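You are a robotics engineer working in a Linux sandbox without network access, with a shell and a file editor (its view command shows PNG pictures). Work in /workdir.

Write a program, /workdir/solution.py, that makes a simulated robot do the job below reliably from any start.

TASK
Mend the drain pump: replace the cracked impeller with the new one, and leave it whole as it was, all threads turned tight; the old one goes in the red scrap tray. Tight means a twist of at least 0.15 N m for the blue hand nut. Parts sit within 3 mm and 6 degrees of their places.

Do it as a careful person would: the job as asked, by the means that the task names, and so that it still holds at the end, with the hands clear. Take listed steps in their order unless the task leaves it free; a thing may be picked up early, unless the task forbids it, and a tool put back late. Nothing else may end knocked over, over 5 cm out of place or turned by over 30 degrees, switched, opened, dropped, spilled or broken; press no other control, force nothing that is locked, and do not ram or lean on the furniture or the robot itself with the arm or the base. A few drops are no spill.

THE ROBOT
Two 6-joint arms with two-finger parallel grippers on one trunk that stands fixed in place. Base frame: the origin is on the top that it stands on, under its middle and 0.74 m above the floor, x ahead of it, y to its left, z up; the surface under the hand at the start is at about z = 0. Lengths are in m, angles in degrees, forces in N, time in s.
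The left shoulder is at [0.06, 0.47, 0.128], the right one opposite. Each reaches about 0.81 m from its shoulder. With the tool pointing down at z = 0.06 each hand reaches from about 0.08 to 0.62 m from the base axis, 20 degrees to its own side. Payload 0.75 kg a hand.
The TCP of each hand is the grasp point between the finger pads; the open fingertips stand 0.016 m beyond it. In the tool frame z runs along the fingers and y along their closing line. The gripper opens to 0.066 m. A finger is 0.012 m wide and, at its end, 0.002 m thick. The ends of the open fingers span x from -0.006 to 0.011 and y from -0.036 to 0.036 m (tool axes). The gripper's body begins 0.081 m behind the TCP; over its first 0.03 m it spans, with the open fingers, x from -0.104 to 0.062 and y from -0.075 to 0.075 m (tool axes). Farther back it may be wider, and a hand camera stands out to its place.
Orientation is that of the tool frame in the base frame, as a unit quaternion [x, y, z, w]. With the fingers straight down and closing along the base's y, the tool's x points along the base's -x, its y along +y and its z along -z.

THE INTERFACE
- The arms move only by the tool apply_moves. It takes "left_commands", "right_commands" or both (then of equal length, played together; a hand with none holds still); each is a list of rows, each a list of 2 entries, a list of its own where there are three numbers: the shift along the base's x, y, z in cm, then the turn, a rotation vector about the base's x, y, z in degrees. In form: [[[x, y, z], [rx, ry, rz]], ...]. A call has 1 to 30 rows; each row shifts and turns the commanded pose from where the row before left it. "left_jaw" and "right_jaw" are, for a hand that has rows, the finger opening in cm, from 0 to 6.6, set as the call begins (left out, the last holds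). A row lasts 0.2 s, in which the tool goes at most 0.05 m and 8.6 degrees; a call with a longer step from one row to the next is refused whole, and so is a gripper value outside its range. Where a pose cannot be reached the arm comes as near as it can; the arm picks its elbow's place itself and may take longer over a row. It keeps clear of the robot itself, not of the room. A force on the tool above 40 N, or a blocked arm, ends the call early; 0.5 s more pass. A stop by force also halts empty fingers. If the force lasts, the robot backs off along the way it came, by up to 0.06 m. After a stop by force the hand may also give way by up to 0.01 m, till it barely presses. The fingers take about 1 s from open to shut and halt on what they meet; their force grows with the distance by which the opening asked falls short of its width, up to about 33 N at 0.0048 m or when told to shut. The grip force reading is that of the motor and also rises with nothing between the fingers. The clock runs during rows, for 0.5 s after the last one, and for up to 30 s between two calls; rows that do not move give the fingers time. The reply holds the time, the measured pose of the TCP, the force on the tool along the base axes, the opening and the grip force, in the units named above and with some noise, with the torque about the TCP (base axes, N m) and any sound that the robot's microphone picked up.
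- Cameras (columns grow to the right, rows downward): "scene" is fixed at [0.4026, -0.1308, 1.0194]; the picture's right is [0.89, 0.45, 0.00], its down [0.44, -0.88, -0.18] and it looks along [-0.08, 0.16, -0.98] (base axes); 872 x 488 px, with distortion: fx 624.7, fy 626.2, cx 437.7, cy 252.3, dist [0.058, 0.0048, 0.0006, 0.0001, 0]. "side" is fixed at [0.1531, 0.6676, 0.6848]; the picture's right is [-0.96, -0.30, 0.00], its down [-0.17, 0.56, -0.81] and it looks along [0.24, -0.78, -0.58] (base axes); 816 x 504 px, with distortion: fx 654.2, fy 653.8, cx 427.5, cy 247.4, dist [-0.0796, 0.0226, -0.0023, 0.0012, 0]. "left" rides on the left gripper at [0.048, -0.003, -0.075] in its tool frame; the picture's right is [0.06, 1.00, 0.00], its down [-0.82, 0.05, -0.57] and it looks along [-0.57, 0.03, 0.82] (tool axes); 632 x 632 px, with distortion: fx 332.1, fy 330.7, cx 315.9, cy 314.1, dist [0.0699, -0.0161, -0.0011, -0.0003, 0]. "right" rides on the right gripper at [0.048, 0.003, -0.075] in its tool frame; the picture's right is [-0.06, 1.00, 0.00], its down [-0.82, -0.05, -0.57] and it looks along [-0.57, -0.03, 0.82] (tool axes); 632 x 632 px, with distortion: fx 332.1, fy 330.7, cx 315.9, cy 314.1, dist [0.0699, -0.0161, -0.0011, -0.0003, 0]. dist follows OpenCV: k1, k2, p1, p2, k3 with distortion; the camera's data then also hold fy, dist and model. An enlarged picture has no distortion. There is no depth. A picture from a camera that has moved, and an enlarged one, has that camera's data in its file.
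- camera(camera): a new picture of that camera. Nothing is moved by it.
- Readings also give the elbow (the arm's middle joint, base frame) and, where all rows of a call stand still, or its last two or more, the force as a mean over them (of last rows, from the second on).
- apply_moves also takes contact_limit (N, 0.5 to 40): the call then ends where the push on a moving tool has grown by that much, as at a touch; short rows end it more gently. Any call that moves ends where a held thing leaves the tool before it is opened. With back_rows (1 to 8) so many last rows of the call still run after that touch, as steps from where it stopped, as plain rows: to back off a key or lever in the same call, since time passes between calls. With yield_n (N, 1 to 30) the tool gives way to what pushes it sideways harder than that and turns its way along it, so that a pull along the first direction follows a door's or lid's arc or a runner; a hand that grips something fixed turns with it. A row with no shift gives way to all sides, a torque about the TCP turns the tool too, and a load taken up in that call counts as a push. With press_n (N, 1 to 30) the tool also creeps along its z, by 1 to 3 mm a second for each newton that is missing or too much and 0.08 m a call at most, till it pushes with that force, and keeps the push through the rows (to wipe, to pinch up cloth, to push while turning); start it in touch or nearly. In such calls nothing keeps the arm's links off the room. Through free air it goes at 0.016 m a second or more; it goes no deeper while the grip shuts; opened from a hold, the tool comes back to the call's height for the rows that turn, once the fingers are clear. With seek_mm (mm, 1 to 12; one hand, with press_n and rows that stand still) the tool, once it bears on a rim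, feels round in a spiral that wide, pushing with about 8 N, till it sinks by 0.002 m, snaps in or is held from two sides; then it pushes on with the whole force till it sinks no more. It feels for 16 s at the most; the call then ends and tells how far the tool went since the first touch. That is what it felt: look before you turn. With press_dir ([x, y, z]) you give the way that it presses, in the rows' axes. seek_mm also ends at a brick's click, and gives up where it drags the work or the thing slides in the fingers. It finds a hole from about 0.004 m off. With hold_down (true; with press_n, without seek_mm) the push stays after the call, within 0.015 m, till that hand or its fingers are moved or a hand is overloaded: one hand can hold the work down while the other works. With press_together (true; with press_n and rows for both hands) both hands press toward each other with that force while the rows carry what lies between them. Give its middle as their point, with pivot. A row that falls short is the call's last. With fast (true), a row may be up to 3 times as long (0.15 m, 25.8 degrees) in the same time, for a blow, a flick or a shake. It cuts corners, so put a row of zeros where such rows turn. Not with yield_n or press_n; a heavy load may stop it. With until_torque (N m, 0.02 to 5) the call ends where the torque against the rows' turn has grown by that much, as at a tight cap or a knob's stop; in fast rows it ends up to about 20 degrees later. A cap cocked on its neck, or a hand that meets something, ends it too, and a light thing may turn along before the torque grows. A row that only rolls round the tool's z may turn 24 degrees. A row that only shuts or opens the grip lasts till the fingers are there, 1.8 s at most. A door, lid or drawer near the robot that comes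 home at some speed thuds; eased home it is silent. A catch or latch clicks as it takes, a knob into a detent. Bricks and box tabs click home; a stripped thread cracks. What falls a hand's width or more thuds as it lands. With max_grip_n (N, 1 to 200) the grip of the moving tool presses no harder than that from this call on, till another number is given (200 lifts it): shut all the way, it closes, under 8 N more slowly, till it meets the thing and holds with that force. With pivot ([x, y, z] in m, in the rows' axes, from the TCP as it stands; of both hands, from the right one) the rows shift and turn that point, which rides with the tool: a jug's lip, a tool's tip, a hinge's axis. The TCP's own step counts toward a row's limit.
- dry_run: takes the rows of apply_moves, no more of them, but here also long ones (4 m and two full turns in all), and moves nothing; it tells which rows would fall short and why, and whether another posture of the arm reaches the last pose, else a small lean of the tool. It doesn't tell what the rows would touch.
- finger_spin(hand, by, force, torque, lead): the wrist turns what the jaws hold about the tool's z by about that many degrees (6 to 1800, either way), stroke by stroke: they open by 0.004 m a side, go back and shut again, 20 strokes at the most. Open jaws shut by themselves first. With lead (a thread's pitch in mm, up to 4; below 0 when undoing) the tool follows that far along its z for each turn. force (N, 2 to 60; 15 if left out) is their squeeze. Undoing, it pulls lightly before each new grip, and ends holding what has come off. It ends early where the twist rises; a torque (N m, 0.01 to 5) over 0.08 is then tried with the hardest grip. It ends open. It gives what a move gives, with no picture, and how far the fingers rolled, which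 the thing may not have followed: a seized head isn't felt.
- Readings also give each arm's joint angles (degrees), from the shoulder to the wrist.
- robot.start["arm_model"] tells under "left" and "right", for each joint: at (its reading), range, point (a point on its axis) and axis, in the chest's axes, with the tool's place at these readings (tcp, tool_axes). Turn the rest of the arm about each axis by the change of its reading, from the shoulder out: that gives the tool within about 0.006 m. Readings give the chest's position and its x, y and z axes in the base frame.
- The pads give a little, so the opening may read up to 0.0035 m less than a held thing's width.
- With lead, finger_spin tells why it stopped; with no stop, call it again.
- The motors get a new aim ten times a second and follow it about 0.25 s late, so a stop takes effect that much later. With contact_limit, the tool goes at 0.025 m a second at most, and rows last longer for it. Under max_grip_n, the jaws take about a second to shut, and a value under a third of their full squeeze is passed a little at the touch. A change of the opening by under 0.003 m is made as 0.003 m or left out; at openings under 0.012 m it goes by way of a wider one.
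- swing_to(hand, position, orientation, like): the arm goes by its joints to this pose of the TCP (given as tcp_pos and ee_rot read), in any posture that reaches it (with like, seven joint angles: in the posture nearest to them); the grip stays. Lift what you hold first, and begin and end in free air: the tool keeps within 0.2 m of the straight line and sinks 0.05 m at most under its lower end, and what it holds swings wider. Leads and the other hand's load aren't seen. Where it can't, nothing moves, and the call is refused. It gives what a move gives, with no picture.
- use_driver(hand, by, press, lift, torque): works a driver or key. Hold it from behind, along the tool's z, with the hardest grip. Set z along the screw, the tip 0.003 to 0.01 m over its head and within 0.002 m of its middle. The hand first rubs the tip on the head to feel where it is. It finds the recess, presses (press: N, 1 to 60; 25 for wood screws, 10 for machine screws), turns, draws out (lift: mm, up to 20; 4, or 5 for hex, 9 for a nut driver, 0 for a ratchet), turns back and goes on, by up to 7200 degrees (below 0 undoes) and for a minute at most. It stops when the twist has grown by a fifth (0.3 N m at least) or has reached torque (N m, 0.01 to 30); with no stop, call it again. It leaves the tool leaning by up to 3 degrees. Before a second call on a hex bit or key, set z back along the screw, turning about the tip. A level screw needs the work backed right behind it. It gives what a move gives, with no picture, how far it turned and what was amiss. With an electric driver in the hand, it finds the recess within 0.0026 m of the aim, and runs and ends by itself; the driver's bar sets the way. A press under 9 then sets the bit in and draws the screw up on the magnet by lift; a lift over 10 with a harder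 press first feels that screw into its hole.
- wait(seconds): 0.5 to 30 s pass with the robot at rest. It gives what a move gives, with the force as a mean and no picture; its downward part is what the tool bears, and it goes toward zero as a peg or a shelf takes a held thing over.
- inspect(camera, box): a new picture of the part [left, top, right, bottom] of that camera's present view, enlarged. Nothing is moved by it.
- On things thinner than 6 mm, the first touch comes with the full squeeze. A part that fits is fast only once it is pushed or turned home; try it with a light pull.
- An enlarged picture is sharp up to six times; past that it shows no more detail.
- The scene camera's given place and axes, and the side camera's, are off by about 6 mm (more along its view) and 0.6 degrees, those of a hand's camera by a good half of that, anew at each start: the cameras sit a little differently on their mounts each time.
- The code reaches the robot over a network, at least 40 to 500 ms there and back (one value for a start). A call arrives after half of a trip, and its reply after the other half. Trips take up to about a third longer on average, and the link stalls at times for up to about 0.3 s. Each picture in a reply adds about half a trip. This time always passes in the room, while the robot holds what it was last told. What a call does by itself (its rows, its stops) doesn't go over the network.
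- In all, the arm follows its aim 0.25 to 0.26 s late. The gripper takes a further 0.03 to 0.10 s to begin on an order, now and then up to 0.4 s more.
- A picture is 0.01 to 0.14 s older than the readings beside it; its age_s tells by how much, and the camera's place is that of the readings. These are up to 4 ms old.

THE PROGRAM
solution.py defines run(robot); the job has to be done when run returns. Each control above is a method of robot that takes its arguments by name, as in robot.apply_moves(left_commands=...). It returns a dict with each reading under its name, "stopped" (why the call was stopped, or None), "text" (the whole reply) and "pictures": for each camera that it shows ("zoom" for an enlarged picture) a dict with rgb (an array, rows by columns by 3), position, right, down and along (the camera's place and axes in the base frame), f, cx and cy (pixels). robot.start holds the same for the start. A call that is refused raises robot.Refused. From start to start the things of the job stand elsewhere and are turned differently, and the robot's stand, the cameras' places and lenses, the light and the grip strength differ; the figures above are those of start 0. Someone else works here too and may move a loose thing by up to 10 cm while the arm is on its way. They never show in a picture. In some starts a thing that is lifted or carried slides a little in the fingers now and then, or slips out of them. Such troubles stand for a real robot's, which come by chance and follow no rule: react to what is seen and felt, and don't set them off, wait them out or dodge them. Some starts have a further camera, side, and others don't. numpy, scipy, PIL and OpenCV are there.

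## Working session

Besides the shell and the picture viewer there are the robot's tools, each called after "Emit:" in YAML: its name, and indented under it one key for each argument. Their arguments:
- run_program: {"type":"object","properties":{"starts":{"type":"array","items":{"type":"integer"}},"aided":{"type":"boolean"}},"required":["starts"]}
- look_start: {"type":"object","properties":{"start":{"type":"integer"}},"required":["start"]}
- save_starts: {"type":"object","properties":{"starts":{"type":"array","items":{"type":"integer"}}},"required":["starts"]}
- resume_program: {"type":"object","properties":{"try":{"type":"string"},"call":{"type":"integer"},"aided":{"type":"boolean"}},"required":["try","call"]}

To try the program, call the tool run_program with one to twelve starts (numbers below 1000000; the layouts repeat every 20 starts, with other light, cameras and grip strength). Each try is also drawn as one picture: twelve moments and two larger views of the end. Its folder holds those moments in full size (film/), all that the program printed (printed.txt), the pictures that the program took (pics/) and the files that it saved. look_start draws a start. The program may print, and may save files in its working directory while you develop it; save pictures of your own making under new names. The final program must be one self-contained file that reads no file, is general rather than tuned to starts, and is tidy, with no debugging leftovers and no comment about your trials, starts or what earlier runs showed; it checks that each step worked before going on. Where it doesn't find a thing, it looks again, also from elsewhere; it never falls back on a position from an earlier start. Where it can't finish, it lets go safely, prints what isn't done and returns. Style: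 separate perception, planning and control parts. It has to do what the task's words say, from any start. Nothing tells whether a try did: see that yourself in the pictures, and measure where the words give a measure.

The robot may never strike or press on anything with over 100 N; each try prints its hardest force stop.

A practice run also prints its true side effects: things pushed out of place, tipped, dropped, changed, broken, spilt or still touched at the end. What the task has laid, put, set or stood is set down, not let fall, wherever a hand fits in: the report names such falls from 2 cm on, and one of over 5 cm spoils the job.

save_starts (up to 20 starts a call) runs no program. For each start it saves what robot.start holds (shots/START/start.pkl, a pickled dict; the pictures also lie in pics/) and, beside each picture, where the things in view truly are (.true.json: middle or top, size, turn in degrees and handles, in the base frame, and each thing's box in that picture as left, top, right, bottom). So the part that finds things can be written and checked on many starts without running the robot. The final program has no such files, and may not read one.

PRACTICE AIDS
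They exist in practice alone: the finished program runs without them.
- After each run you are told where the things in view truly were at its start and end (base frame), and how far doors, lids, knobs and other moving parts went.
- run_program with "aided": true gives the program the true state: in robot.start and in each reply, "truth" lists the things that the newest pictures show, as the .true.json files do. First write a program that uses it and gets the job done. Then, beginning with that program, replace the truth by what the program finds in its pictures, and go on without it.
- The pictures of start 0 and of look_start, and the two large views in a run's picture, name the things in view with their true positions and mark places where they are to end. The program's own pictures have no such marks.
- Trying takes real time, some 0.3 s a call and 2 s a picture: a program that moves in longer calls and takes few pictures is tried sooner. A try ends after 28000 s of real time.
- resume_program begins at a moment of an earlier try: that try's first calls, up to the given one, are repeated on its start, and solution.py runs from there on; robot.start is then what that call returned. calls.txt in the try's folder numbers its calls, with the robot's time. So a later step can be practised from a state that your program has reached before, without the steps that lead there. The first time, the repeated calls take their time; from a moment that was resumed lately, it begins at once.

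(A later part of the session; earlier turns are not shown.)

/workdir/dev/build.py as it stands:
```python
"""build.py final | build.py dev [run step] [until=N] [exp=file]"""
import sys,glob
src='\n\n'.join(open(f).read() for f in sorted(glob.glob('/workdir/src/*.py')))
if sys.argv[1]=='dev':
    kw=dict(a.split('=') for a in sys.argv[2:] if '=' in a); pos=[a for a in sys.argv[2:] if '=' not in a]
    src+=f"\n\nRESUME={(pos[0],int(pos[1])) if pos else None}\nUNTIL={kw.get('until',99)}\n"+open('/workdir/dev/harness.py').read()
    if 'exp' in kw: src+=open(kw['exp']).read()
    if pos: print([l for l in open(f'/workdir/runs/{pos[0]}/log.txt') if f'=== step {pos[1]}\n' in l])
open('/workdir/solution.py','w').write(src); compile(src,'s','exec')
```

```bash
cd /workdir && wc -l src/*.py && python3 dev/build.py final && python3 -m py_compile solution.py && awk 'length>120' solution.py | head; diff -ru dev/src_035 src | head -500
```

```text
  103 src/10_geometry.py
  219 src/20_shapes.py
  191 src/30_perception.py
  105 src/32_finding.py
  218 src/34_parts.py
  275 src/40_planning.py
  231 src/50_control.py
  485 src/60_job.py
 1827 total
diff -ru dev/src_035/20_shapes.py src/20_shapes.py
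--- dev/src_035/20_shapes.py	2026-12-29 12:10:57.792336741 +0000
+++ src/20_shapes.py	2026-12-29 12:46:03.719777106 +0000
@@ -39,7 +39,8 @@
         distance, edges = np.linalg.norm(offset), [NO_EDGES]
         if "outline" in self.shows:
             facing = (self.rings["top"][:, :2] - self.middle) @ offset > self.radius ** 2
-            edges += [self.rings["bottom"][facing], self.rings["top"][~facing]]
+            farther, nearer = ("bottom", "top") if eye[2] > self.bottom else ("top", "bottom")
+            edges += [self.rings[farther][facing], self.rings[nearer][~facing]]
         if "side" in self.shows and distance > 1.1 * self.radius:
             angles = np.arctan2(offset[1], offset[0]) + np.array([-1, 1]) * np.arccos(self.radius / distance)
             feet = self.middle + self.radius * np.c_[np.cos(angles), np.sin(angles)]
@@ -159,9 +160,10 @@
     Cylinder(16, 4.3, 26, shows=""),
     Cylinder(16.5, 26, 29.7, shows="top"))
 IMPELLER = Shape(
-    Cylinder(26.6, 0, 2.7, shows="outline"),
+    Cylinder(26.6, 0, 2.7, bore=4.6, shows="outline"),
     Cylinder(7.5, 2.7, 26.5, shows="top side"),
-    *[box((7, 25.8), (-1.33, 1.33), (2.7, 8.3), shows="top", angle=angle) for angle in range(30, 360, 60)])
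+    *[box((7, 25.8), (-1.33, 1.33), (2.7, 8.3), shows="top", angle=angle) for angle in range(30, 360, 60)],
+    marks=ring(3.3, 1.3))
 NUT = Shape(
     Cylinder(7.5, 0, 10.6, shows="bottom side"),
     Cylinder(13.93, 10.6, 25.7, shows="top bottom side"),
@@ -204,9 +206,9 @@
 
 def gripper_points(opening):
     """Points on the underside of the gripper, in the tool's frame, for keeping it clear of things."""
-    on_fingers = []
+    on_fingers, backs, fronts, widths = [], (-8, -17, -28), (11, 19, 30), (11, 19, 40)
     for z in np.linspace(-4, -46, 6):
-        back, front, width = [np.interp(-z, (4, 22, 46), sizes) for sizes in ((-8, -17, -28), (11, 19, 30), (11, 19, 40))]
+        back, front, width = [np.interp(-z, (4, 22, 46), sizes) for sizes in (backs, fronts, widths)]
         on_fingers += [(x, side * (opening / 2 + y), z)
                        for side, x, y in product(SIDES, np.linspace(back, front, 5), np.linspace(0, width, 4))]
     on_camera = product(np.linspace(35, 65, 4), np.linspace(-15, 15, 4), (-60, -70))
diff -ru dev/src_035/34_parts.py src/34_parts.py
--- dev/src_035/34_parts.py	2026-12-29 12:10:57.793125501 +0000
+++ src/34_parts.py	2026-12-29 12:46:03.721956918 +0000
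@@ -74,7 +74,7 @@
         self.cover = Part("cover", COVER, is_grey, 38, 55, 27, COVER_SEAT, 118.3, 180, (0, 117, 180), 35)
         self.sieve = Part("sieve", SIEVE, is_green, 35, 26, 33, SIEVE_SEAT, 94, 0, (0, 127, 180), 45)
         self.old_impeller = Part("cracked impeller", IMPELLER, is_brown, 26, 27, 15, IMPELLER_SEAT, 98.3, 60,
-                                 (0, 135), 45)
+                                 (0, 132), 45)
         self.new_impeller = replace(self.old_impeller, name="new impeller", colour=is_white, fitted=False, seated=False)
         self.parts = [*self.nuts, self.cover, self.sieve, self.old_impeller, self.new_impeller]
         self.pump = self.tray = self.leaflet = self.bare = None
@@ -102,10 +102,17 @@
     def in_tray(self, part):
         return (np.abs(transform(inverse(self.tray) @ part.pose, part.middle)) < (55, 45, 25)).all()
 
+    def gap(self, points, but=None):
+        """The least distance from the points to anything on the table."""
+        return min(shape.distance(transform(inverse(pose), points)) for shape, pose in self.bodies(but))
+
     def clearance(self, points, but=None):
-        """The least distance from the points to the table or to anything on it."""
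-        return min(points[:, 2].min(), *[shape.distance(transform(inverse(pose), points))
-                                         for shape, pose in self.bodies(but)])
+        return min(points[:, 2].min(), self.gap(points, but))
+
+    def is_twin(self, part, pose):
+        """Whether what was seen at a pose is the other part of the same shape."""
+        twins = [twin for twin in self.parts if twin.shape is part.shape and twin is not part and twin.pose is not None]
+        return any(np.linalg.norm((pose - twin.pose)[:3] @ (*part.middle, 1)) < 20 for twin in twins)
 
 
 def calibrate_eye(view, opening):
@@ -157,12 +164,13 @@
     return match if coloured[rows, columns].mean() > 0.25 else NO_MATCH
 
 
-def match_stray(view, part, places):
+def match_stray(view, bench, part, places):
     """The match for a part that lies in any way near one of the places."""
     bodies, spread = alone(part.shape), (10, 10, 6, 3, 3, 10)
     matches = [search(view, bodies, part.lying(shift(z=rise) @ place, angle), spread, reach=40)
                for place, angle, rise in product(places, part.tilts, (-5, 5))]
-    return best_supported(NO_MATCH, *[in_colour(view, part, match) for match in matches])
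+    matches = [in_colour(view, part, match) for match in matches if not bench.is_twin(part, match.pose)]
+    return best_supported(NO_MATCH, *matches)
 
 
 def match_fallen_back(view, part, pump):
diff -ru dev/src_035/40_planning.py src/40_planning.py
--- dev/src_035/40_planning.py	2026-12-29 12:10:57.792847031 +0000
+++ src/40_planning.py	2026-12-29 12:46:03.725109320 +0000
@@ -120,9 +120,10 @@
 def lookout(bench, arm, place, height):
     """A pose from which the hand's camera sees a place, or None."""
     outward = np.degrees(np.arctan2(*(place[:2, 3] - arm.shoulder[:2])[::-1]))
-    for rise, angle in product((0, 40, 80), (0, outward, outward + 45, outward - 45)):
-        tool = arm.drawn_in(shift(*place[:2, 3], height + rise) @ turn(z=angle) @ shift(x=-20) @ DOWN, slack=10)
-        sees, points = apart(tool, place) < 90 or angle == outward, transform(tool, OPEN_GRIPPER)
+    for standoff, rise, angle in product((20, 70, 120), (0, 40, 80), (0, outward, outward + 45, outward - 45)):
+        wish = shift(*place[:2, 3], height + rise) @ turn(z=angle) @ shift(x=-standoff) @ DOWN
+        tool = arm.drawn_in(wish, slack=10)
+        sees, points = apart(tool, wish) < 70 or angle == outward, transform(tool, OPEN_GRIPPER)
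         if sees and arm.posture(tool) is not None and bench.takes_in(points) and bench.clearance(points) > 25:
             return tool
     return None
@@ -222,15 +223,48 @@
     for arm in arms:
         distances = np.linalg.norm(GRID[..., :2] - arm.shoulder[:2], axis=2)
         usable &= (distances > 270) & (distances < 400 + 70 * len(arms))
-    spots, bodies = [], [(shape, inverse(pose)) for shape, pose in bench.bodies(but=part)]
+    spots = []
     for place in GRID[::10, ::10][usable[::10, ::10]]:
-        gap = min(shape.distance(transform(into_shape, footprint + place)) for shape, into_shape in bodies)
+        gap = bench.gap(footprint + place, but=part)
         if gap > 25:
             cost = abs(apart(shift(*place), bench.pump) - 200) + 8 * max(0, 60 - gap)
             spots.append((cost, shift(*place) @ upright))
     return [spot for _, spot in sorted(spots, key=lambda spot: spot[0])[:count]]
 
 
+def open_ways(bench, arms, part, length):
+    """The directions in which a part can slide over the table by a length, those first that end in most room."""
+    corners, ways = transform(part.pose, part.shape.corners), []
+    for way in WAYS:
+        gaps = [bench.gap(corners + run * way[:3, 0], but=part) for run in np.linspace(0, length, 7)]
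+        end = corners + length * way[:3, 0]
+        if min(gaps[1:]) > min(gaps[0] - 1, 10) and end[:, 0].min() > 20 and bench.takes_in(end):
+            distance = min(np.linalg.norm(end.mean(0)[:2] - arm.shoulder[:2]) for arm in arms)
+            ways.append((0.4 * abs(distance - 370) - min(gaps[-1], 120), way))
+    return [way for _, way in sorted(ways, key=lambda way: way[0])]
+
+
+def plan_nudge(bench, hands, part, length=80.0):
+    """The hand, and the poses at the ends of a stroke, whose fingertips push a part to more room; or None."""
+    corners, gripper = transform(part.pose, part.shape.corners), gripper_points(part.radius)
+    whole = np.vstack([gripper, fingers(part.radius).corners])
+    leans = [np.eye(4), *[turn(*lean * way[:3, 0]) for lean in (15, 30) for way in WAYS[::2]]]
+    for way, lean, flip in product(open_ways(bench, [hand.arm for hand in hands], part, length), leans, (0, 180)):
+        tool, ahead = lean @ way @ turn(z=flip) @ DOWN, way[:3, 0]
+        tips = transform(tool, whole)[np.argsort(transform(tool, whole)[:, 2])[:4]]
+        tool = shift(*corners.mean(0)[:2] - tips.mean(0)[:2], 8 - tips[:, 2].min()) @ tool
+        clear = [run for run in range(0, 120, 5)
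+                 if part.shape.distance(transform(inverse(part.pose) @ shift(*-run * ahead) @ tool, whole)) > 10]
+        stroke = [shift(*(run - clear[0]) * ahead) @ tool for run in np.linspace(0, length + 10, 7)] if clear else []
+        poses = [shift(z=rise) @ pose for pose in stroke for rise in (0, 60)]
+        points = np.vstack([whole[:0], *[transform(pose, whole) for pose in poses]])
+        if poses and bench.takes_in(points) and bench.clearance(points, but=part) > 6:
+            for hand in hands:
+                if all(hand.arm.posture(pose) is not None for pose in (*poses[:2], *poses[-2:])):
+                    return hand, stroke[0], stroke[-1]
+    return None
+
+
 def plan_path(bench, arm, start, end, points, load=None):
     """The lowest path to a posture over the end, on which the points, given in the tool's frame, stay clear."""
     for height in range(100, 380, 20):
diff -ru dev/src_035/60_job.py src/60_job.py
--- dev/src_035/60_job.py	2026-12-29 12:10:57.793051651 +0000
+++ src/60_job.py	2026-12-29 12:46:03.727090042 +0000
@@ -94,6 +94,11 @@
         """Corrects the hand's pose by a look at the pump from a safe height."""
         self.correct_by_pump(hand, self.look_from_near(hand, self.bench.pump, 195))
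 
+    def make_ready(self, hand):
+        self.stand_clear(but=hand)
+        if not hand.aligned:
+            self.align(hand)
+
     def correct_by_pump(self, hand, view, screens=(), but=None):
         match = match_pump(view.behind(*screens), self.bench.pump_bodies(but), self.bench.pump)
         if match.quality < FAIR or match.samples < FEW_SAMPLES:
@@ -149,11 +154,10 @@
         hand = self.nearest_hand(place)
         if hand.arm.stretch(place @ DOWN) > hand.arm.reach + 60 or lookout(self.bench, hand.arm, place, 110) is None:
             return False
-        if not hand.aligned:
-            self.align(hand)
+        self.make_ready(hand)
         view = self.look_from_near(hand, place, 110).behind(*self.bench.bodies(but=part))
         places = [near for near in stray_places(view, self.bench, part) if apart(near, place) < 60]
-        return part.take_pose(match_stray(view, part, places[:2] or [place]))
+        return part.take_pose(match_stray(view, self.bench, part, places[:2] or [place]))
 
     def finds_on_pump(self, part):
         pump, hand = self.bench.pump, self.nearest_hand(self.bench.pump)
@@ -161,7 +165,8 @@
         view = view.behind(*self.bench.bodies(but=part))
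         places = [shift(z=100) @ place for place in patches(view, part.colour, part.radius, 100 + part.middle[2])]
         places = [place for place in places if apart(place, pump) < 90][:3]
-        if not part.take_pose(best_supported(match_fallen_back(view, part, pump), match_stray(view, part, places))):
+        match = best_supported(match_fallen_back(view, part, pump), match_stray(view, self.bench, part, places))
+        if not part.take_pose(match):
             return False
         part.fitted = apart(part.pose, pump @ part.seat) < 2.5 and tilt(part.pose) < 5
         return True
@@ -190,13 +195,26 @@
             self.eyes.search_for(part)
         plan = plan_transfer(self.bench, self.hands, part, goals)
         if plan is None:
+            if part.pose[2, 3] < 60:
+                self.nudge(part)
             part.lose()
-            raise Setback(f"no hand can take the {part.name} to its place")
-        self.eyes.stand_clear(but=plan.hand)
-        if not plan.hand.aligned:
-            self.eyes.align(plan.hand)
+            raise Setback(f"no hand could take the {part.name} to its place from where it lay")
+        self.eyes.make_ready(plan.hand)
         return plan
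 
+    def nudge(self, part):
+        """Pushes a part a little way over the table, if there is room for that."""
+        stroke = plan_nudge(self.bench, self.hands, part)
+        if stroke is not None:
+            hand, start, end = stroke
+            self.eyes.make_ready(hand)
+            hand.travel(self.bench, shift(z=60) @ start)
+            hand.set_jaws(part.radius)
+            hand.settle(shift(z=60) @ start, aside=1.5)
+            if not hand.creep(start, step=9, force=10, lag=12):
+                hand.move(end, stride=5, learning=0)
+            hand.lift(60)
+
     def sight(self, hand, part, reach):
         if part.fitted:
             self.eyes.take_bearings(hand)
@@ -229,7 +247,8 @@
         held = centred(part.nearest(inverse(hand.pose) @ part.pose, inverse(plan.hold)))
         lifted, step = shift(z=headroom(part, part.pose)) @ part.pose, 7 if part.pose[2, 3] > 60 else 50
         part.lose()
-        if hand.creep(placed(hand.pose, (lifted @ inverse(held))[:3, 3]), step, force=30, lag=15):
+        target = placed(hand.pose, (lifted @ inverse(held))[:3, 3])
+        if hand.creep(target, step, force=30, lag=min(15, 0.8 * (target - hand.pose)[2, 3] + 1)):
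             raise Setback(f"the {part.name} doesn't come away")
         hand.load, hand.held = part, held
         self.eyes.check_load(hand, hand.look())
@@ -321,19 +340,29 @@
         seat = self.bench.pump @ nut.seat
         nut.pose = shift(z=np.clip(nut.pose[2, 3] + rise - seat[2, 3], 0, nut.thread)) @ seat
 
+    def follows_pull(self, hand, nut):
+        """Whether the nut in the fingers is off its thread."""
+        before = hand.pose[2, 3]
+        hand.lift(5, learning=0)
+        if hand.pose[2, 3] - before > 2 and hand.reading("contact_force")[2] > -10:
+            self.follow_thread(nut, nut.thread)
+            nut.pose = shift(z=hand.pose[2, 3] - before) @ nut.pose
+            return True
+        hand.relax()
+        return False
+
     def unscrew(self, hand, nut):
         """Turns a nut stroke by stroke, until it follows a light pull."""
+        if not nut.seated:
+            hand.grip(nut)
+            if self.follows_pull(hand, nut):
+                return
         for _ in range(14):
             self.wind_back(hand, nut, -ROLL_LIMIT)
             hand.roll(ROLL_LIMIT - hand.twist, rise=STROKE_RISE)
             self.follow_thread(nut, STROKE_RISE)
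-            before = hand.pose[2, 3]
-            hand.lift(5, learning=0)
-            if hand.pose[2, 3] - before > 2 and hand.reading("contact_force")[2] > -10:
-                self.follow_thread(nut, nut.thread)
-                nut.pose = shift(z=hand.pose[2, 3] - before) @ nut.pose
+            if self.follows_pull(hand, nut):
                 return
-            hand.relax()
         raise Setback("a nut doesn't come off")
 
     def screw_on(self, hand, nut):
```

```bash
cd /workdir && cat src/60_job.py
```

```text
# ======================================================================================
# Control: looking at the bench
# ======================================================================================

class Surveyor:
    """Keeps what is known of the bench, and of the hands' true poses, up to date."""

    def __init__(self, link, bench, hands):
        self.link, self.bench, self.hands = link, bench, hands
        self.scene_error = np.eye(4)

    def stand_clear(self, but=None):
        for hand in self.hands:
            if hand is not but or hand.adrift:
                hand.rest(self.bench)

    def look_at_scene(self):
        self.stand_clear()
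        view = self.link.look("scene")
        view.camera = self.scene_error @ view.camera
        return view

    def overviews(self):
        """Wide views of the bench: from the fixed cameras, then from the hands' cameras at several places."""
        yield self.look_at_scene()
        if "side" in self.link.start["pictures"]:
            yield self.link.look("side")
        for hand, side in zip(self.hands, SIDES):
            for x, y, angle in ((170, 170, 0), (300, 230, -90), (300, 150, 170)):
                tool = shift(x, side * y, 300) @ turn(z=side * angle) @ DOWN
                if self.bench.clearance(transform(tool, OPEN_GRIPPER)) > 25:
                    self.stand_clear(but=hand)
                    hand.travel(self.bench, tool)
                    yield hand.look(WIDE_VIEW)

    def find(self, name, finder):
        for view in self.overviews():
            found = finder(view)
            if found is not None:
                return found
        raise Setback(f"the {name} is nowhere to be seen")

    def look_from_near(self, hand, place, height):
        tool = lookout(self.bench, hand.arm, place, height)
        if tool is None:
            raise Setback(f"the {hand.side} hand can't get near enough to look")
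        self.stand_clear(but=hand)
        hand.travel(self.bench, tool)
        return hand.look(WIDE_VIEW)

    def nearest_hand(self, place):
        return min(self.hands, key=lambda hand: hand.arm.stretch(place @ DOWN))

    def calibrate(self, hand):
        """Finds out how the camera sits on the hand, against whichever part of the table shows the fingers best."""
        for aside in (0, 100, 200):
            hand.travel(self.bench, shift(y=-aside * np.sign(hand.arm.shoulder[1])) @ hand.resting_pose)
            eye = calibrate_eye(hand.look(WIDE_VIEW), hand.opening)
            if eye is not None:
                hand.eye, hand.resting = eye, aside == 0
                return
        raise Setback(f"the {hand.side} fingers don't show clearly")

    def survey(self):
        """Finds the pump and all else. From then on, the true frame is that of the hand nearest to the pump."""
        bench, self.scene_error = self.bench, np.eye(4)
        for hand in self.hands:
            self.calibrate(hand)
        bench.leaflet = find_leaflet(self.look_at_scene())
        from_afar = self.find("pump", find_pump)
        bench.place_pump(from_afar)
        hand = self.nearest_hand(from_afar)
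        view = self.look_from_near(hand, from_afar, 195)
        match = right_way_round(view, match_pump(view, CLOSED_PUMP, from_afar))
        if match.quality < FAIR:
            raise Setback("the pump doesn't show clearly")
        upright = turn(z=heading(match.pose) + wrap(heading(from_afar) - heading(match.pose), 180))
        tool = upright @ inverse(match.pose) @ view.tool
        bench.place_pump(shift(*(view.tool - tool)[:2, 3]) @ upright)
        hand.correct(view, shift(*bench.pump[:2, 3]) @ tool)
        self.scene_error = shift(*(bench.pump - from_afar)[:2, 3])
        self.take_stock()
        self.search_for(bench.new_impeller)

    def take_stock(self):
        """Looks where the tray stands and where the table is bare, since loose things may have been moved."""
        bench, view = self.bench, self.look_at_scene()
        bench.bare = bare_table([view, *[hand.look(WIDE_VIEW) for hand in self.hands]])
        bench.tray, bench.leaflet = find_tray(view), find_leaflet(view) or bench.leaflet
        if bench.tray is None:
            bench.tray = self.find("scrap tray", find_tray)

    def align(self, hand):
        """Corrects the hand's pose by a look at the pump from a safe height."""
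        self.correct_by_pump(hand, self.look_from_near(hand, self.bench.pump, 195))

    def make_ready(self, hand):
        self.stand_clear(but=hand)
        if not hand.aligned:
            self.align(hand)

    def correct_by_pump(self, hand, view, screens=(), but=None):
        match = match_pump(view.behind(*screens), self.bench.pump_bodies(but), self.bench.pump)
        if match.quality < FAIR or match.samples < FEW_SAMPLES:
            raise Setback("the pump doesn't show clearly")
        hand.correct(view, self.bench.pump @ inverse(match.pose) @ view.tool)
        return view

    def take_bearings(self, hand):
        """Corrects the hand's pose, and that of what it holds, by a look at the pump from close by."""
        view = hand.look()
        if hand.load and not self.check_load(hand, view):
            raise Setback(f"the {hand.load.name} doesn't show clearly in the fingers")
        self.correct_by_pump(hand, view, [(hand.load.shape, view.tool @ hand.held)] if hand.load else [])

    def check_load(self, hand, view):
        """Sees how the held part lies in the fingers, and tells whether it showed."""
        part = hand.load
        if not hand.grips(part):
            raise Setback(f"the {part.name} isn't in the hand")
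        match = match_held(view.behind(*self.bench.bodies()), part, hand.held)
        if match.quality > 0.45:
            hand.held = part.nearest(match.pose, hand.held)
        return match.quality > 0.45

    def spot(self, hand, part, reach):
        """Finds a loose part near where it is expected in the hand's view."""
        match = match_part(hand.look().behind(*self.bench.bodies(but=part)), part, reach)
        if not part.take_pose(match):
            part.lose()
            raise Setback(f"the {part.name} isn't where it was")

    def check_seated(self, hand, part, rise=0.0):
        """Makes sure that a part sits in the pump, no higher than by `rise` over its seat."""
        view = self.correct_by_pump(hand, hand.look(), [(part.shape, part.pose)], but=part)
        match = match_fitted(view.behind(*self.bench.bodies(but=part)), part, self.bench.pump)
        if match.quality < 0.45:
            part.lose()
            raise Setback(f"the {part.name} isn't in the pump")
        part.pose = part.nearest(match.pose, part.pose)
        part.seated = part.pose[2, 3] - part.seat[2, 3] < rise + 3 and tilt(part.pose) < 4
        if not part.seated:
            raise Setback(f"the {part.name} doesn't sit on its place")

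    def search_for(self, part):
        """Looks for patches of a part's colour and at each of them from near, and looks into the pump."""
        for count, overview in enumerate(self.overviews()):
            places = stray_places(overview, self.bench, part)[:3]
            if any(self.finds_at(part, place) for place in places) or (count == 0 and self.finds_on_pump(part)):
                return
        raise Setback(f"the {part.name} is nowhere to be seen")

    def finds_at(self, part, place):
        hand = self.nearest_hand(place)
        if hand.arm.stretch(place @ DOWN) > hand.arm.reach + 60 or lookout(self.bench, hand.arm, place, 110) is None:
            return False
        self.make_ready(hand)
        view = self.look_from_near(hand, place, 110).behind(*self.bench.bodies(but=part))
        places = [near for near in stray_places(view, self.bench, part) if apart(near, place) < 60]
        return part.take_pose(match_stray(view, self.bench, part, places[:2] or [place]))

    def finds_on_pump(self, part):
        pump, hand = self.bench.pump, self.nearest_hand(self.bench.pump)
        view = self.correct_by_pump(hand, self.look_from_near(hand, pump, part.mouth + part.grip_height + 40))
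        view = view.behind(*self.bench.bodies(but=part))
        places = [shift(z=100) @ place for place in patches(view, part.colour, part.radius, 100 + part.middle[2])]
        places = [place for place in places if apart(place, pump) < 90][:3]
        match = best_supported(match_fallen_back(view, part, pump), match_stray(view, self.bench, part, places))
        if not part.take_pose(match):
            return False
        part.fitted = apart(part.pose, pump @ part.seat) < 2.5 and tilt(part.pose) < 5
        return True


# ======================================================================================
# Control: the job
# ======================================================================================

FIRM_LEAN = 25.0   # a part that is held at a greater lean swivels in the fingers when it is pushed home
STROKE_RISE = 0.9  # how far a nut travels in one full stroke of the wrist
TIGHT = 0.30       # N m as read: the 0.15 N m asked for, the wrist's friction and a margin


class Job:
    def __init__(self, robot):
        link = Link(robot)
        self.hands = [Hand(link, "left"), Hand(link, "right")]
        self.bench = Bench([hand.arm.shoulder for hand in self.hands])
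        self.eyes = Surveyor(link, self.bench, self.hands)

    # ---- picking up

    def plan(self, part, goals):
        if part.pose is None:
            self.eyes.search_for(part)
        plan = plan_transfer(self.bench, self.hands, part, goals)
        if plan is None:
            if part.pose[2, 3] < 60:
                self.nudge(part)
            part.lose()
            raise Setback(f"no hand could take the {part.name} to its place from where it lay")
        self.eyes.make_ready(plan.hand)
        return plan

    def nudge(self, part):
        """Pushes a part a little way over the table, if there is room for that."""
        stroke = plan_nudge(self.bench, self.hands, part)
        if stroke is not None:
            hand, start, end = stroke
            self.eyes.make_ready(hand)
            hand.travel(self.bench, shift(z=60) @ start)
            hand.set_jaws(part.radius)
            hand.settle(shift(z=60) @ start, aside=1.5)
            if not hand.creep(start, step=9, force=10, lag=12):
                hand.move(end, stride=5, learning=0)
            hand.lift(60)

    def sight(self, hand, part, reach):
        if part.fitted:
            self.eyes.take_bearings(hand)
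        else:
            self.eyes.spot(hand, part, reach)

    def reach_for(self, part, goals):
        """Brings the open fingers round a part, in a way that lets them take it to one of the goals."""
        for _ in range(3):
            plan = self.plan(part, goals)
            hand, expected = plan.hand, part.pose
            hand.travel(self.bench, shift(z=max(25, headroom(part, expected))) @ expected @ plan.hold)
            hand.set_jaws(part.opening)
            self.sight(hand, part, reach=60)
            move, rotation = step_between(expected, part.pose)
            if np.linalg.norm(move[:2]) < 12 and np.linalg.norm(rotation) < 10:
                break
        hand.settle(shift(z=20) @ part.pose @ plan.hold, aside=1.5)
        hand.move(part.pose @ plan.hold)
        self.sight(hand, part, reach=24)
        hand.settle(part.pose @ plan.hold, aside=0.8)
        return plan

    def pick_up(self, part, plan):
        hand = plan.hand
        if part.thread and part.fitted:
            self.unscrew(hand, part)
        else:
            hand.grip(part)
        held = centred(part.nearest(inverse(hand.pose) @ part.pose, inverse(plan.hold)))
        lifted, step = shift(z=headroom(part, part.pose)) @ part.pose, 7 if part.pose[2, 3] > 60 else 50
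        part.lose()
        target = placed(hand.pose, (lifted @ inverse(held))[:3, 3])
        if hand.creep(target, step, force=30, lag=min(15, 0.8 * (target - hand.pose)[2, 3] + 1)):
            raise Setback(f"the {part.name} doesn't come away")
        hand.load, hand.held = part, held
        self.eyes.check_load(hand, hand.look())

    def fetch(self, part, goals):
        """Picks a part up so that it can be taken to a goal, and returns the hand that holds it and that goal."""
        for _ in range(4):
            plan = self.reach_for(part, goals)
            self.pick_up(part, plan)
            if not plan.is_stopover:
                return plan.hand, plan.goal
            self.set_down(plan.hand, plan.goal)
        raise Setback(f"the {part.name} can't be laid so that a hand can take it to its place")

    # ---- putting down

    def set_down(self, hand, goal):
        """Lowers the held part until the table bears it, and lets go."""
        part = hand.load
        hand.travel(self.bench, shift(z=45) @ goal @ inverse(hand.held))
        is_known = self.eyes.check_load(hand, hand.look())
        tool = goal @ inverse(hand.held)
        if is_known and hand.creep(shift(z=10) @ tool, step=9, force=10, lag=14):
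            raise Setback(f"something is in the way of the {part.name}")
        fingertips = transform(tool, fingers(hand.opening).corners)[:, 2].min()
        if not hand.creep(shift(z=-15 - fingertips) @ tool, step=3, force=8):
            raise Setback(f"the {part.name} doesn't meet the table")
        hand.let_go()
        part.pose = levelled(part.pose) if is_known and tilt(goal) < 5 else None
        hand.lift(45)
        if part.pose is None:
            self.eyes.search_for(part)
        else:
            self.eyes.spot(hand, part, reach=24)

    def hover(self, hand, above):
        """Brings the held part exactly to a pose over the pump."""
        for _ in range(4):
            self.eyes.take_bearings(hand)
            if tilt(hand.held @ DOWN) > FIRM_LEAN + 12:
                raise Setback(f"the {hand.load.name} has swivelled in the fingers")
            move, rotation = step_between(hand.pose @ hand.held, above)
            if np.linalg.norm(move[:2]) < 0.6 and abs(move[2]) < 2 and np.linalg.norm(rotation[:2]) < 1.5:
                return
            hand.settle(above @ inverse(hand.held), aside=0.4)

    def feel_in(self, hand, goal):
        """Lowers the held part, sliding it toward its place where it bears on a rim. Tells whether it went in."""
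        tool = goal @ inverse(hand.held)
        for _ in range(4):
            hand.creep(shift(z=-10) @ tool, step=3.5, force=14, lag=7)
            self.eyes.take_bearings(hand)
            miss = step_between(hand.pose @ hand.held, goal)[0]
            if -miss[2] < (5 if hand.load.thread else 2.4):
                return True
            if tilt(hand.pose @ hand.held) > 6:
                break
            hand.relax()
            tool = shift(*(hand.pose - tool)[:2, 3] + miss[:2] + unit(miss[:2])) @ tool
            hand.move(shift(z=hand.pose[2, 3] - tool[2, 3] - 1) @ tool, learning=0)
        return False

    def insert(self, hand, goal):
        """Slides the held part onto its place in the pump."""
        part = hand.load
        above = shift(z=part.mouth + 3 - goal[2, 3]) @ goal
        hand.travel(self.bench, shift(z=12) @ above @ inverse(hand.held))
        for _ in range(5):
            self.hover(hand, above)
            if self.feel_in(hand, goal):
                return
            hand.relax()
            hand.move(above @ inverse(hand.held))
        raise Setback(f"the {part.name} doesn't go onto its place")

    # ---- the nuts

    def wind_back(self, hand, nut, twist):
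        """Opens the fingers, turns the hand to the start of a stroke and takes hold of the nut again."""
        hand.relax(opening=nut.opening)
        if hand.adrift:
            raise Setback(f"the {hand.side} hand has to take a new hold of the nut")
        hand.roll(twist - hand.twist)
        if hand.settle(nut.pose @ hold_on(nut, heading(hand.pose @ DOWN) - heading(nut.pose), 0), aside=1.0) > 3.5:
            raise Setback(f"the {hand.side} hand doesn't come to rest at the nut")
        hand.grip(nut)

    def follow_thread(self, nut, rise):
        seat = self.bench.pump @ nut.seat
        nut.pose = shift(z=np.clip(nut.pose[2, 3] + rise - seat[2, 3], 0, nut.thread)) @ seat

    def follows_pull(self, hand, nut):
        """Whether the nut in the fingers is off its thread."""
        before = hand.pose[2, 3]
        hand.lift(5, learning=0)
        if hand.pose[2, 3] - before > 2 and hand.reading("contact_force")[2] > -10:
            self.follow_thread(nut, nut.thread)
            nut.pose = shift(z=hand.pose[2, 3] - before) @ nut.pose
            return True
        hand.relax()
        return False

    def unscrew(self, hand, nut):
        """Turns a nut stroke by stroke, until it follows a light pull."""
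        if not nut.seated:
            hand.grip(nut)
            if self.follows_pull(hand, nut):
                return
        for _ in range(14):
            self.wind_back(hand, nut, -ROLL_LIMIT)
            hand.roll(ROLL_LIMIT - hand.twist, rise=STROKE_RISE)
            self.follow_thread(nut, STROKE_RISE)
            if self.follows_pull(hand, nut):
                return
        raise Setback("a nut doesn't come off")

    def screw_on(self, hand, nut):
        """Turns a nut stroke by stroke, and in small steps at the end, until the wrist reads a tight twist."""
        for _ in range(14):
            self.follow_thread(nut, -STROKE_RISE)
            self.wind_back(hand, nut, ROLL_LIMIT)
            hand.lift(-2, learning=0)
            hand.roll(-ROLL_LIMIT - hand.twist, rise=-STROKE_RISE, rate=8, until_torque=0.12)
            for _ in range(24):
                if hand.twist < 5 - ROLL_LIMIT:
                    break
                hand.roll(-3)
                if hand.reading("wrist_torque")[2] >= TIGHT:
                    hand.relax()
                    return
            hand.relax()
        nut.seated = False
        raise Setback("a nut doesn't come tight")

    # ---- the steps; each may be called again after a setback

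    def take_off(self, part):
        self.eyes.take_stock()
        if part.pose is None:
            self.eyes.search_for(part)
        if part.pose[2, 3] > 60:
            spots = {hand.arm: free_spots(self.bench, [hand.arm], part, heading(part.pose)) for hand in self.hands}
            self.set_down(*self.fetch(part, lambda arm, hold: spots[arm]))

    def scrap(self, part):
        self.eyes.take_stock()
        if part.pose is None:
            self.eyes.search_for(part)
        if not self.bench.in_tray(part):
            floor = self.bench.tray @ shift(z=TRAY_FLOOR)
            self.set_down(*self.fetch(part, lambda arm, hold: [floor @ way for way in WAYS]))
            self.eyes.take_stock()
        if not self.bench.in_tray(part):
            part.lose()
            raise Setback(f"the {part.name} isn't in the tray")

    def put_on(self, part):
        if part.seated:
            return
        seat = self.bench.pump @ shift(z=part.thread) @ part.seat
        goals = [seat @ turn(z=angle) for angle in range(0, 360, 15 if part.thread else part.period or 360)]
        hand, goal = self.fetch(part, lambda arm, hold: goals if tilt(hold @ DOWN) < FIRM_LEAN else [])
        self.insert(hand, goal)
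        hand.let_go()
        part.fitted = True
        hand.lift(20)
        self.eyes.check_seated(hand, part, rise=part.thread)

    def fasten(self, nut):
        self.put_on(nut)
        self.follow_thread(nut, 0)
        plan = self.reach_for(nut, lambda arm, hold: [nut.pose])
        hand = plan.hand
        self.screw_on(hand, nut)
        hand.set_jaws(nut.opening)
        hand.lift(25)
        hand.travel(self.bench, shift(z=25) @ nut.pose @ plan.hold)
        self.eyes.check_seated(hand, nut)

    def steps(self):
        bench = self.bench
        return [("find the pump and the parts", self.eyes.survey, ()),
                *[(f"take the {part.name} off", self.take_off, (part,))
                  for part in (*bench.nuts, bench.cover, bench.sieve)],
                ("put the cracked impeller in the tray", self.scrap, (bench.old_impeller,)),
                *[(f"fit the {part.name}", self.put_on, (part,))
                  for part in (bench.new_impeller, bench.sieve, bench.cover)],
                *[("screw the hand nut on", self.fasten, (nut,)) for nut in bench.nuts],
                ("take the hands away", self.eyes.stand_clear, ())]

    # ---- setbacks

    def free_hands(self):
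        """Lifts the hands away from the work, and sets down what they still hold."""
        for hand in self.hands:
            hand.aligned = False
            if not hand.resting:
                hand.relax()
                if not (hand.load and hand.grips(hand.load)):
                    hand.load = None
                    hand.set_jaws(max(hand.opening, 43))
                hand.lift(30)
        self.eyes.stand_clear()
        for hand in self.hands:
            if hand.load:
                self.eyes.take_stock()
                place = place_to_leave(self.bench, hand)
                if place is None:
                    raise Setback(f"there is no room to set the {hand.load.name} down")
                self.set_down(hand, place)

    def attempt(self, step, *arguments):
        """Carries a step out, anew after each setback. Tells whether it worked."""
        for setbacks in range(8):
            try:
                if setbacks:
                    self.free_hands()
                step(*arguments)
                return True
            except Setback as setback:
                print(f"Setback: {setback}.")
        return False


def run(robot):
    job = Job(robot)
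    steps = job.steps()
    for done, (_, step, arguments) in enumerate(steps):
        if not job.attempt(step, *arguments):
            job.attempt(job.free_hands)
            job.attempt(job.eyes.stand_clear)
            print("Not done: " + "; ".join(name for name, _, _ in steps[done:]) + ".")
            return
    print("The pump is mended.")
```

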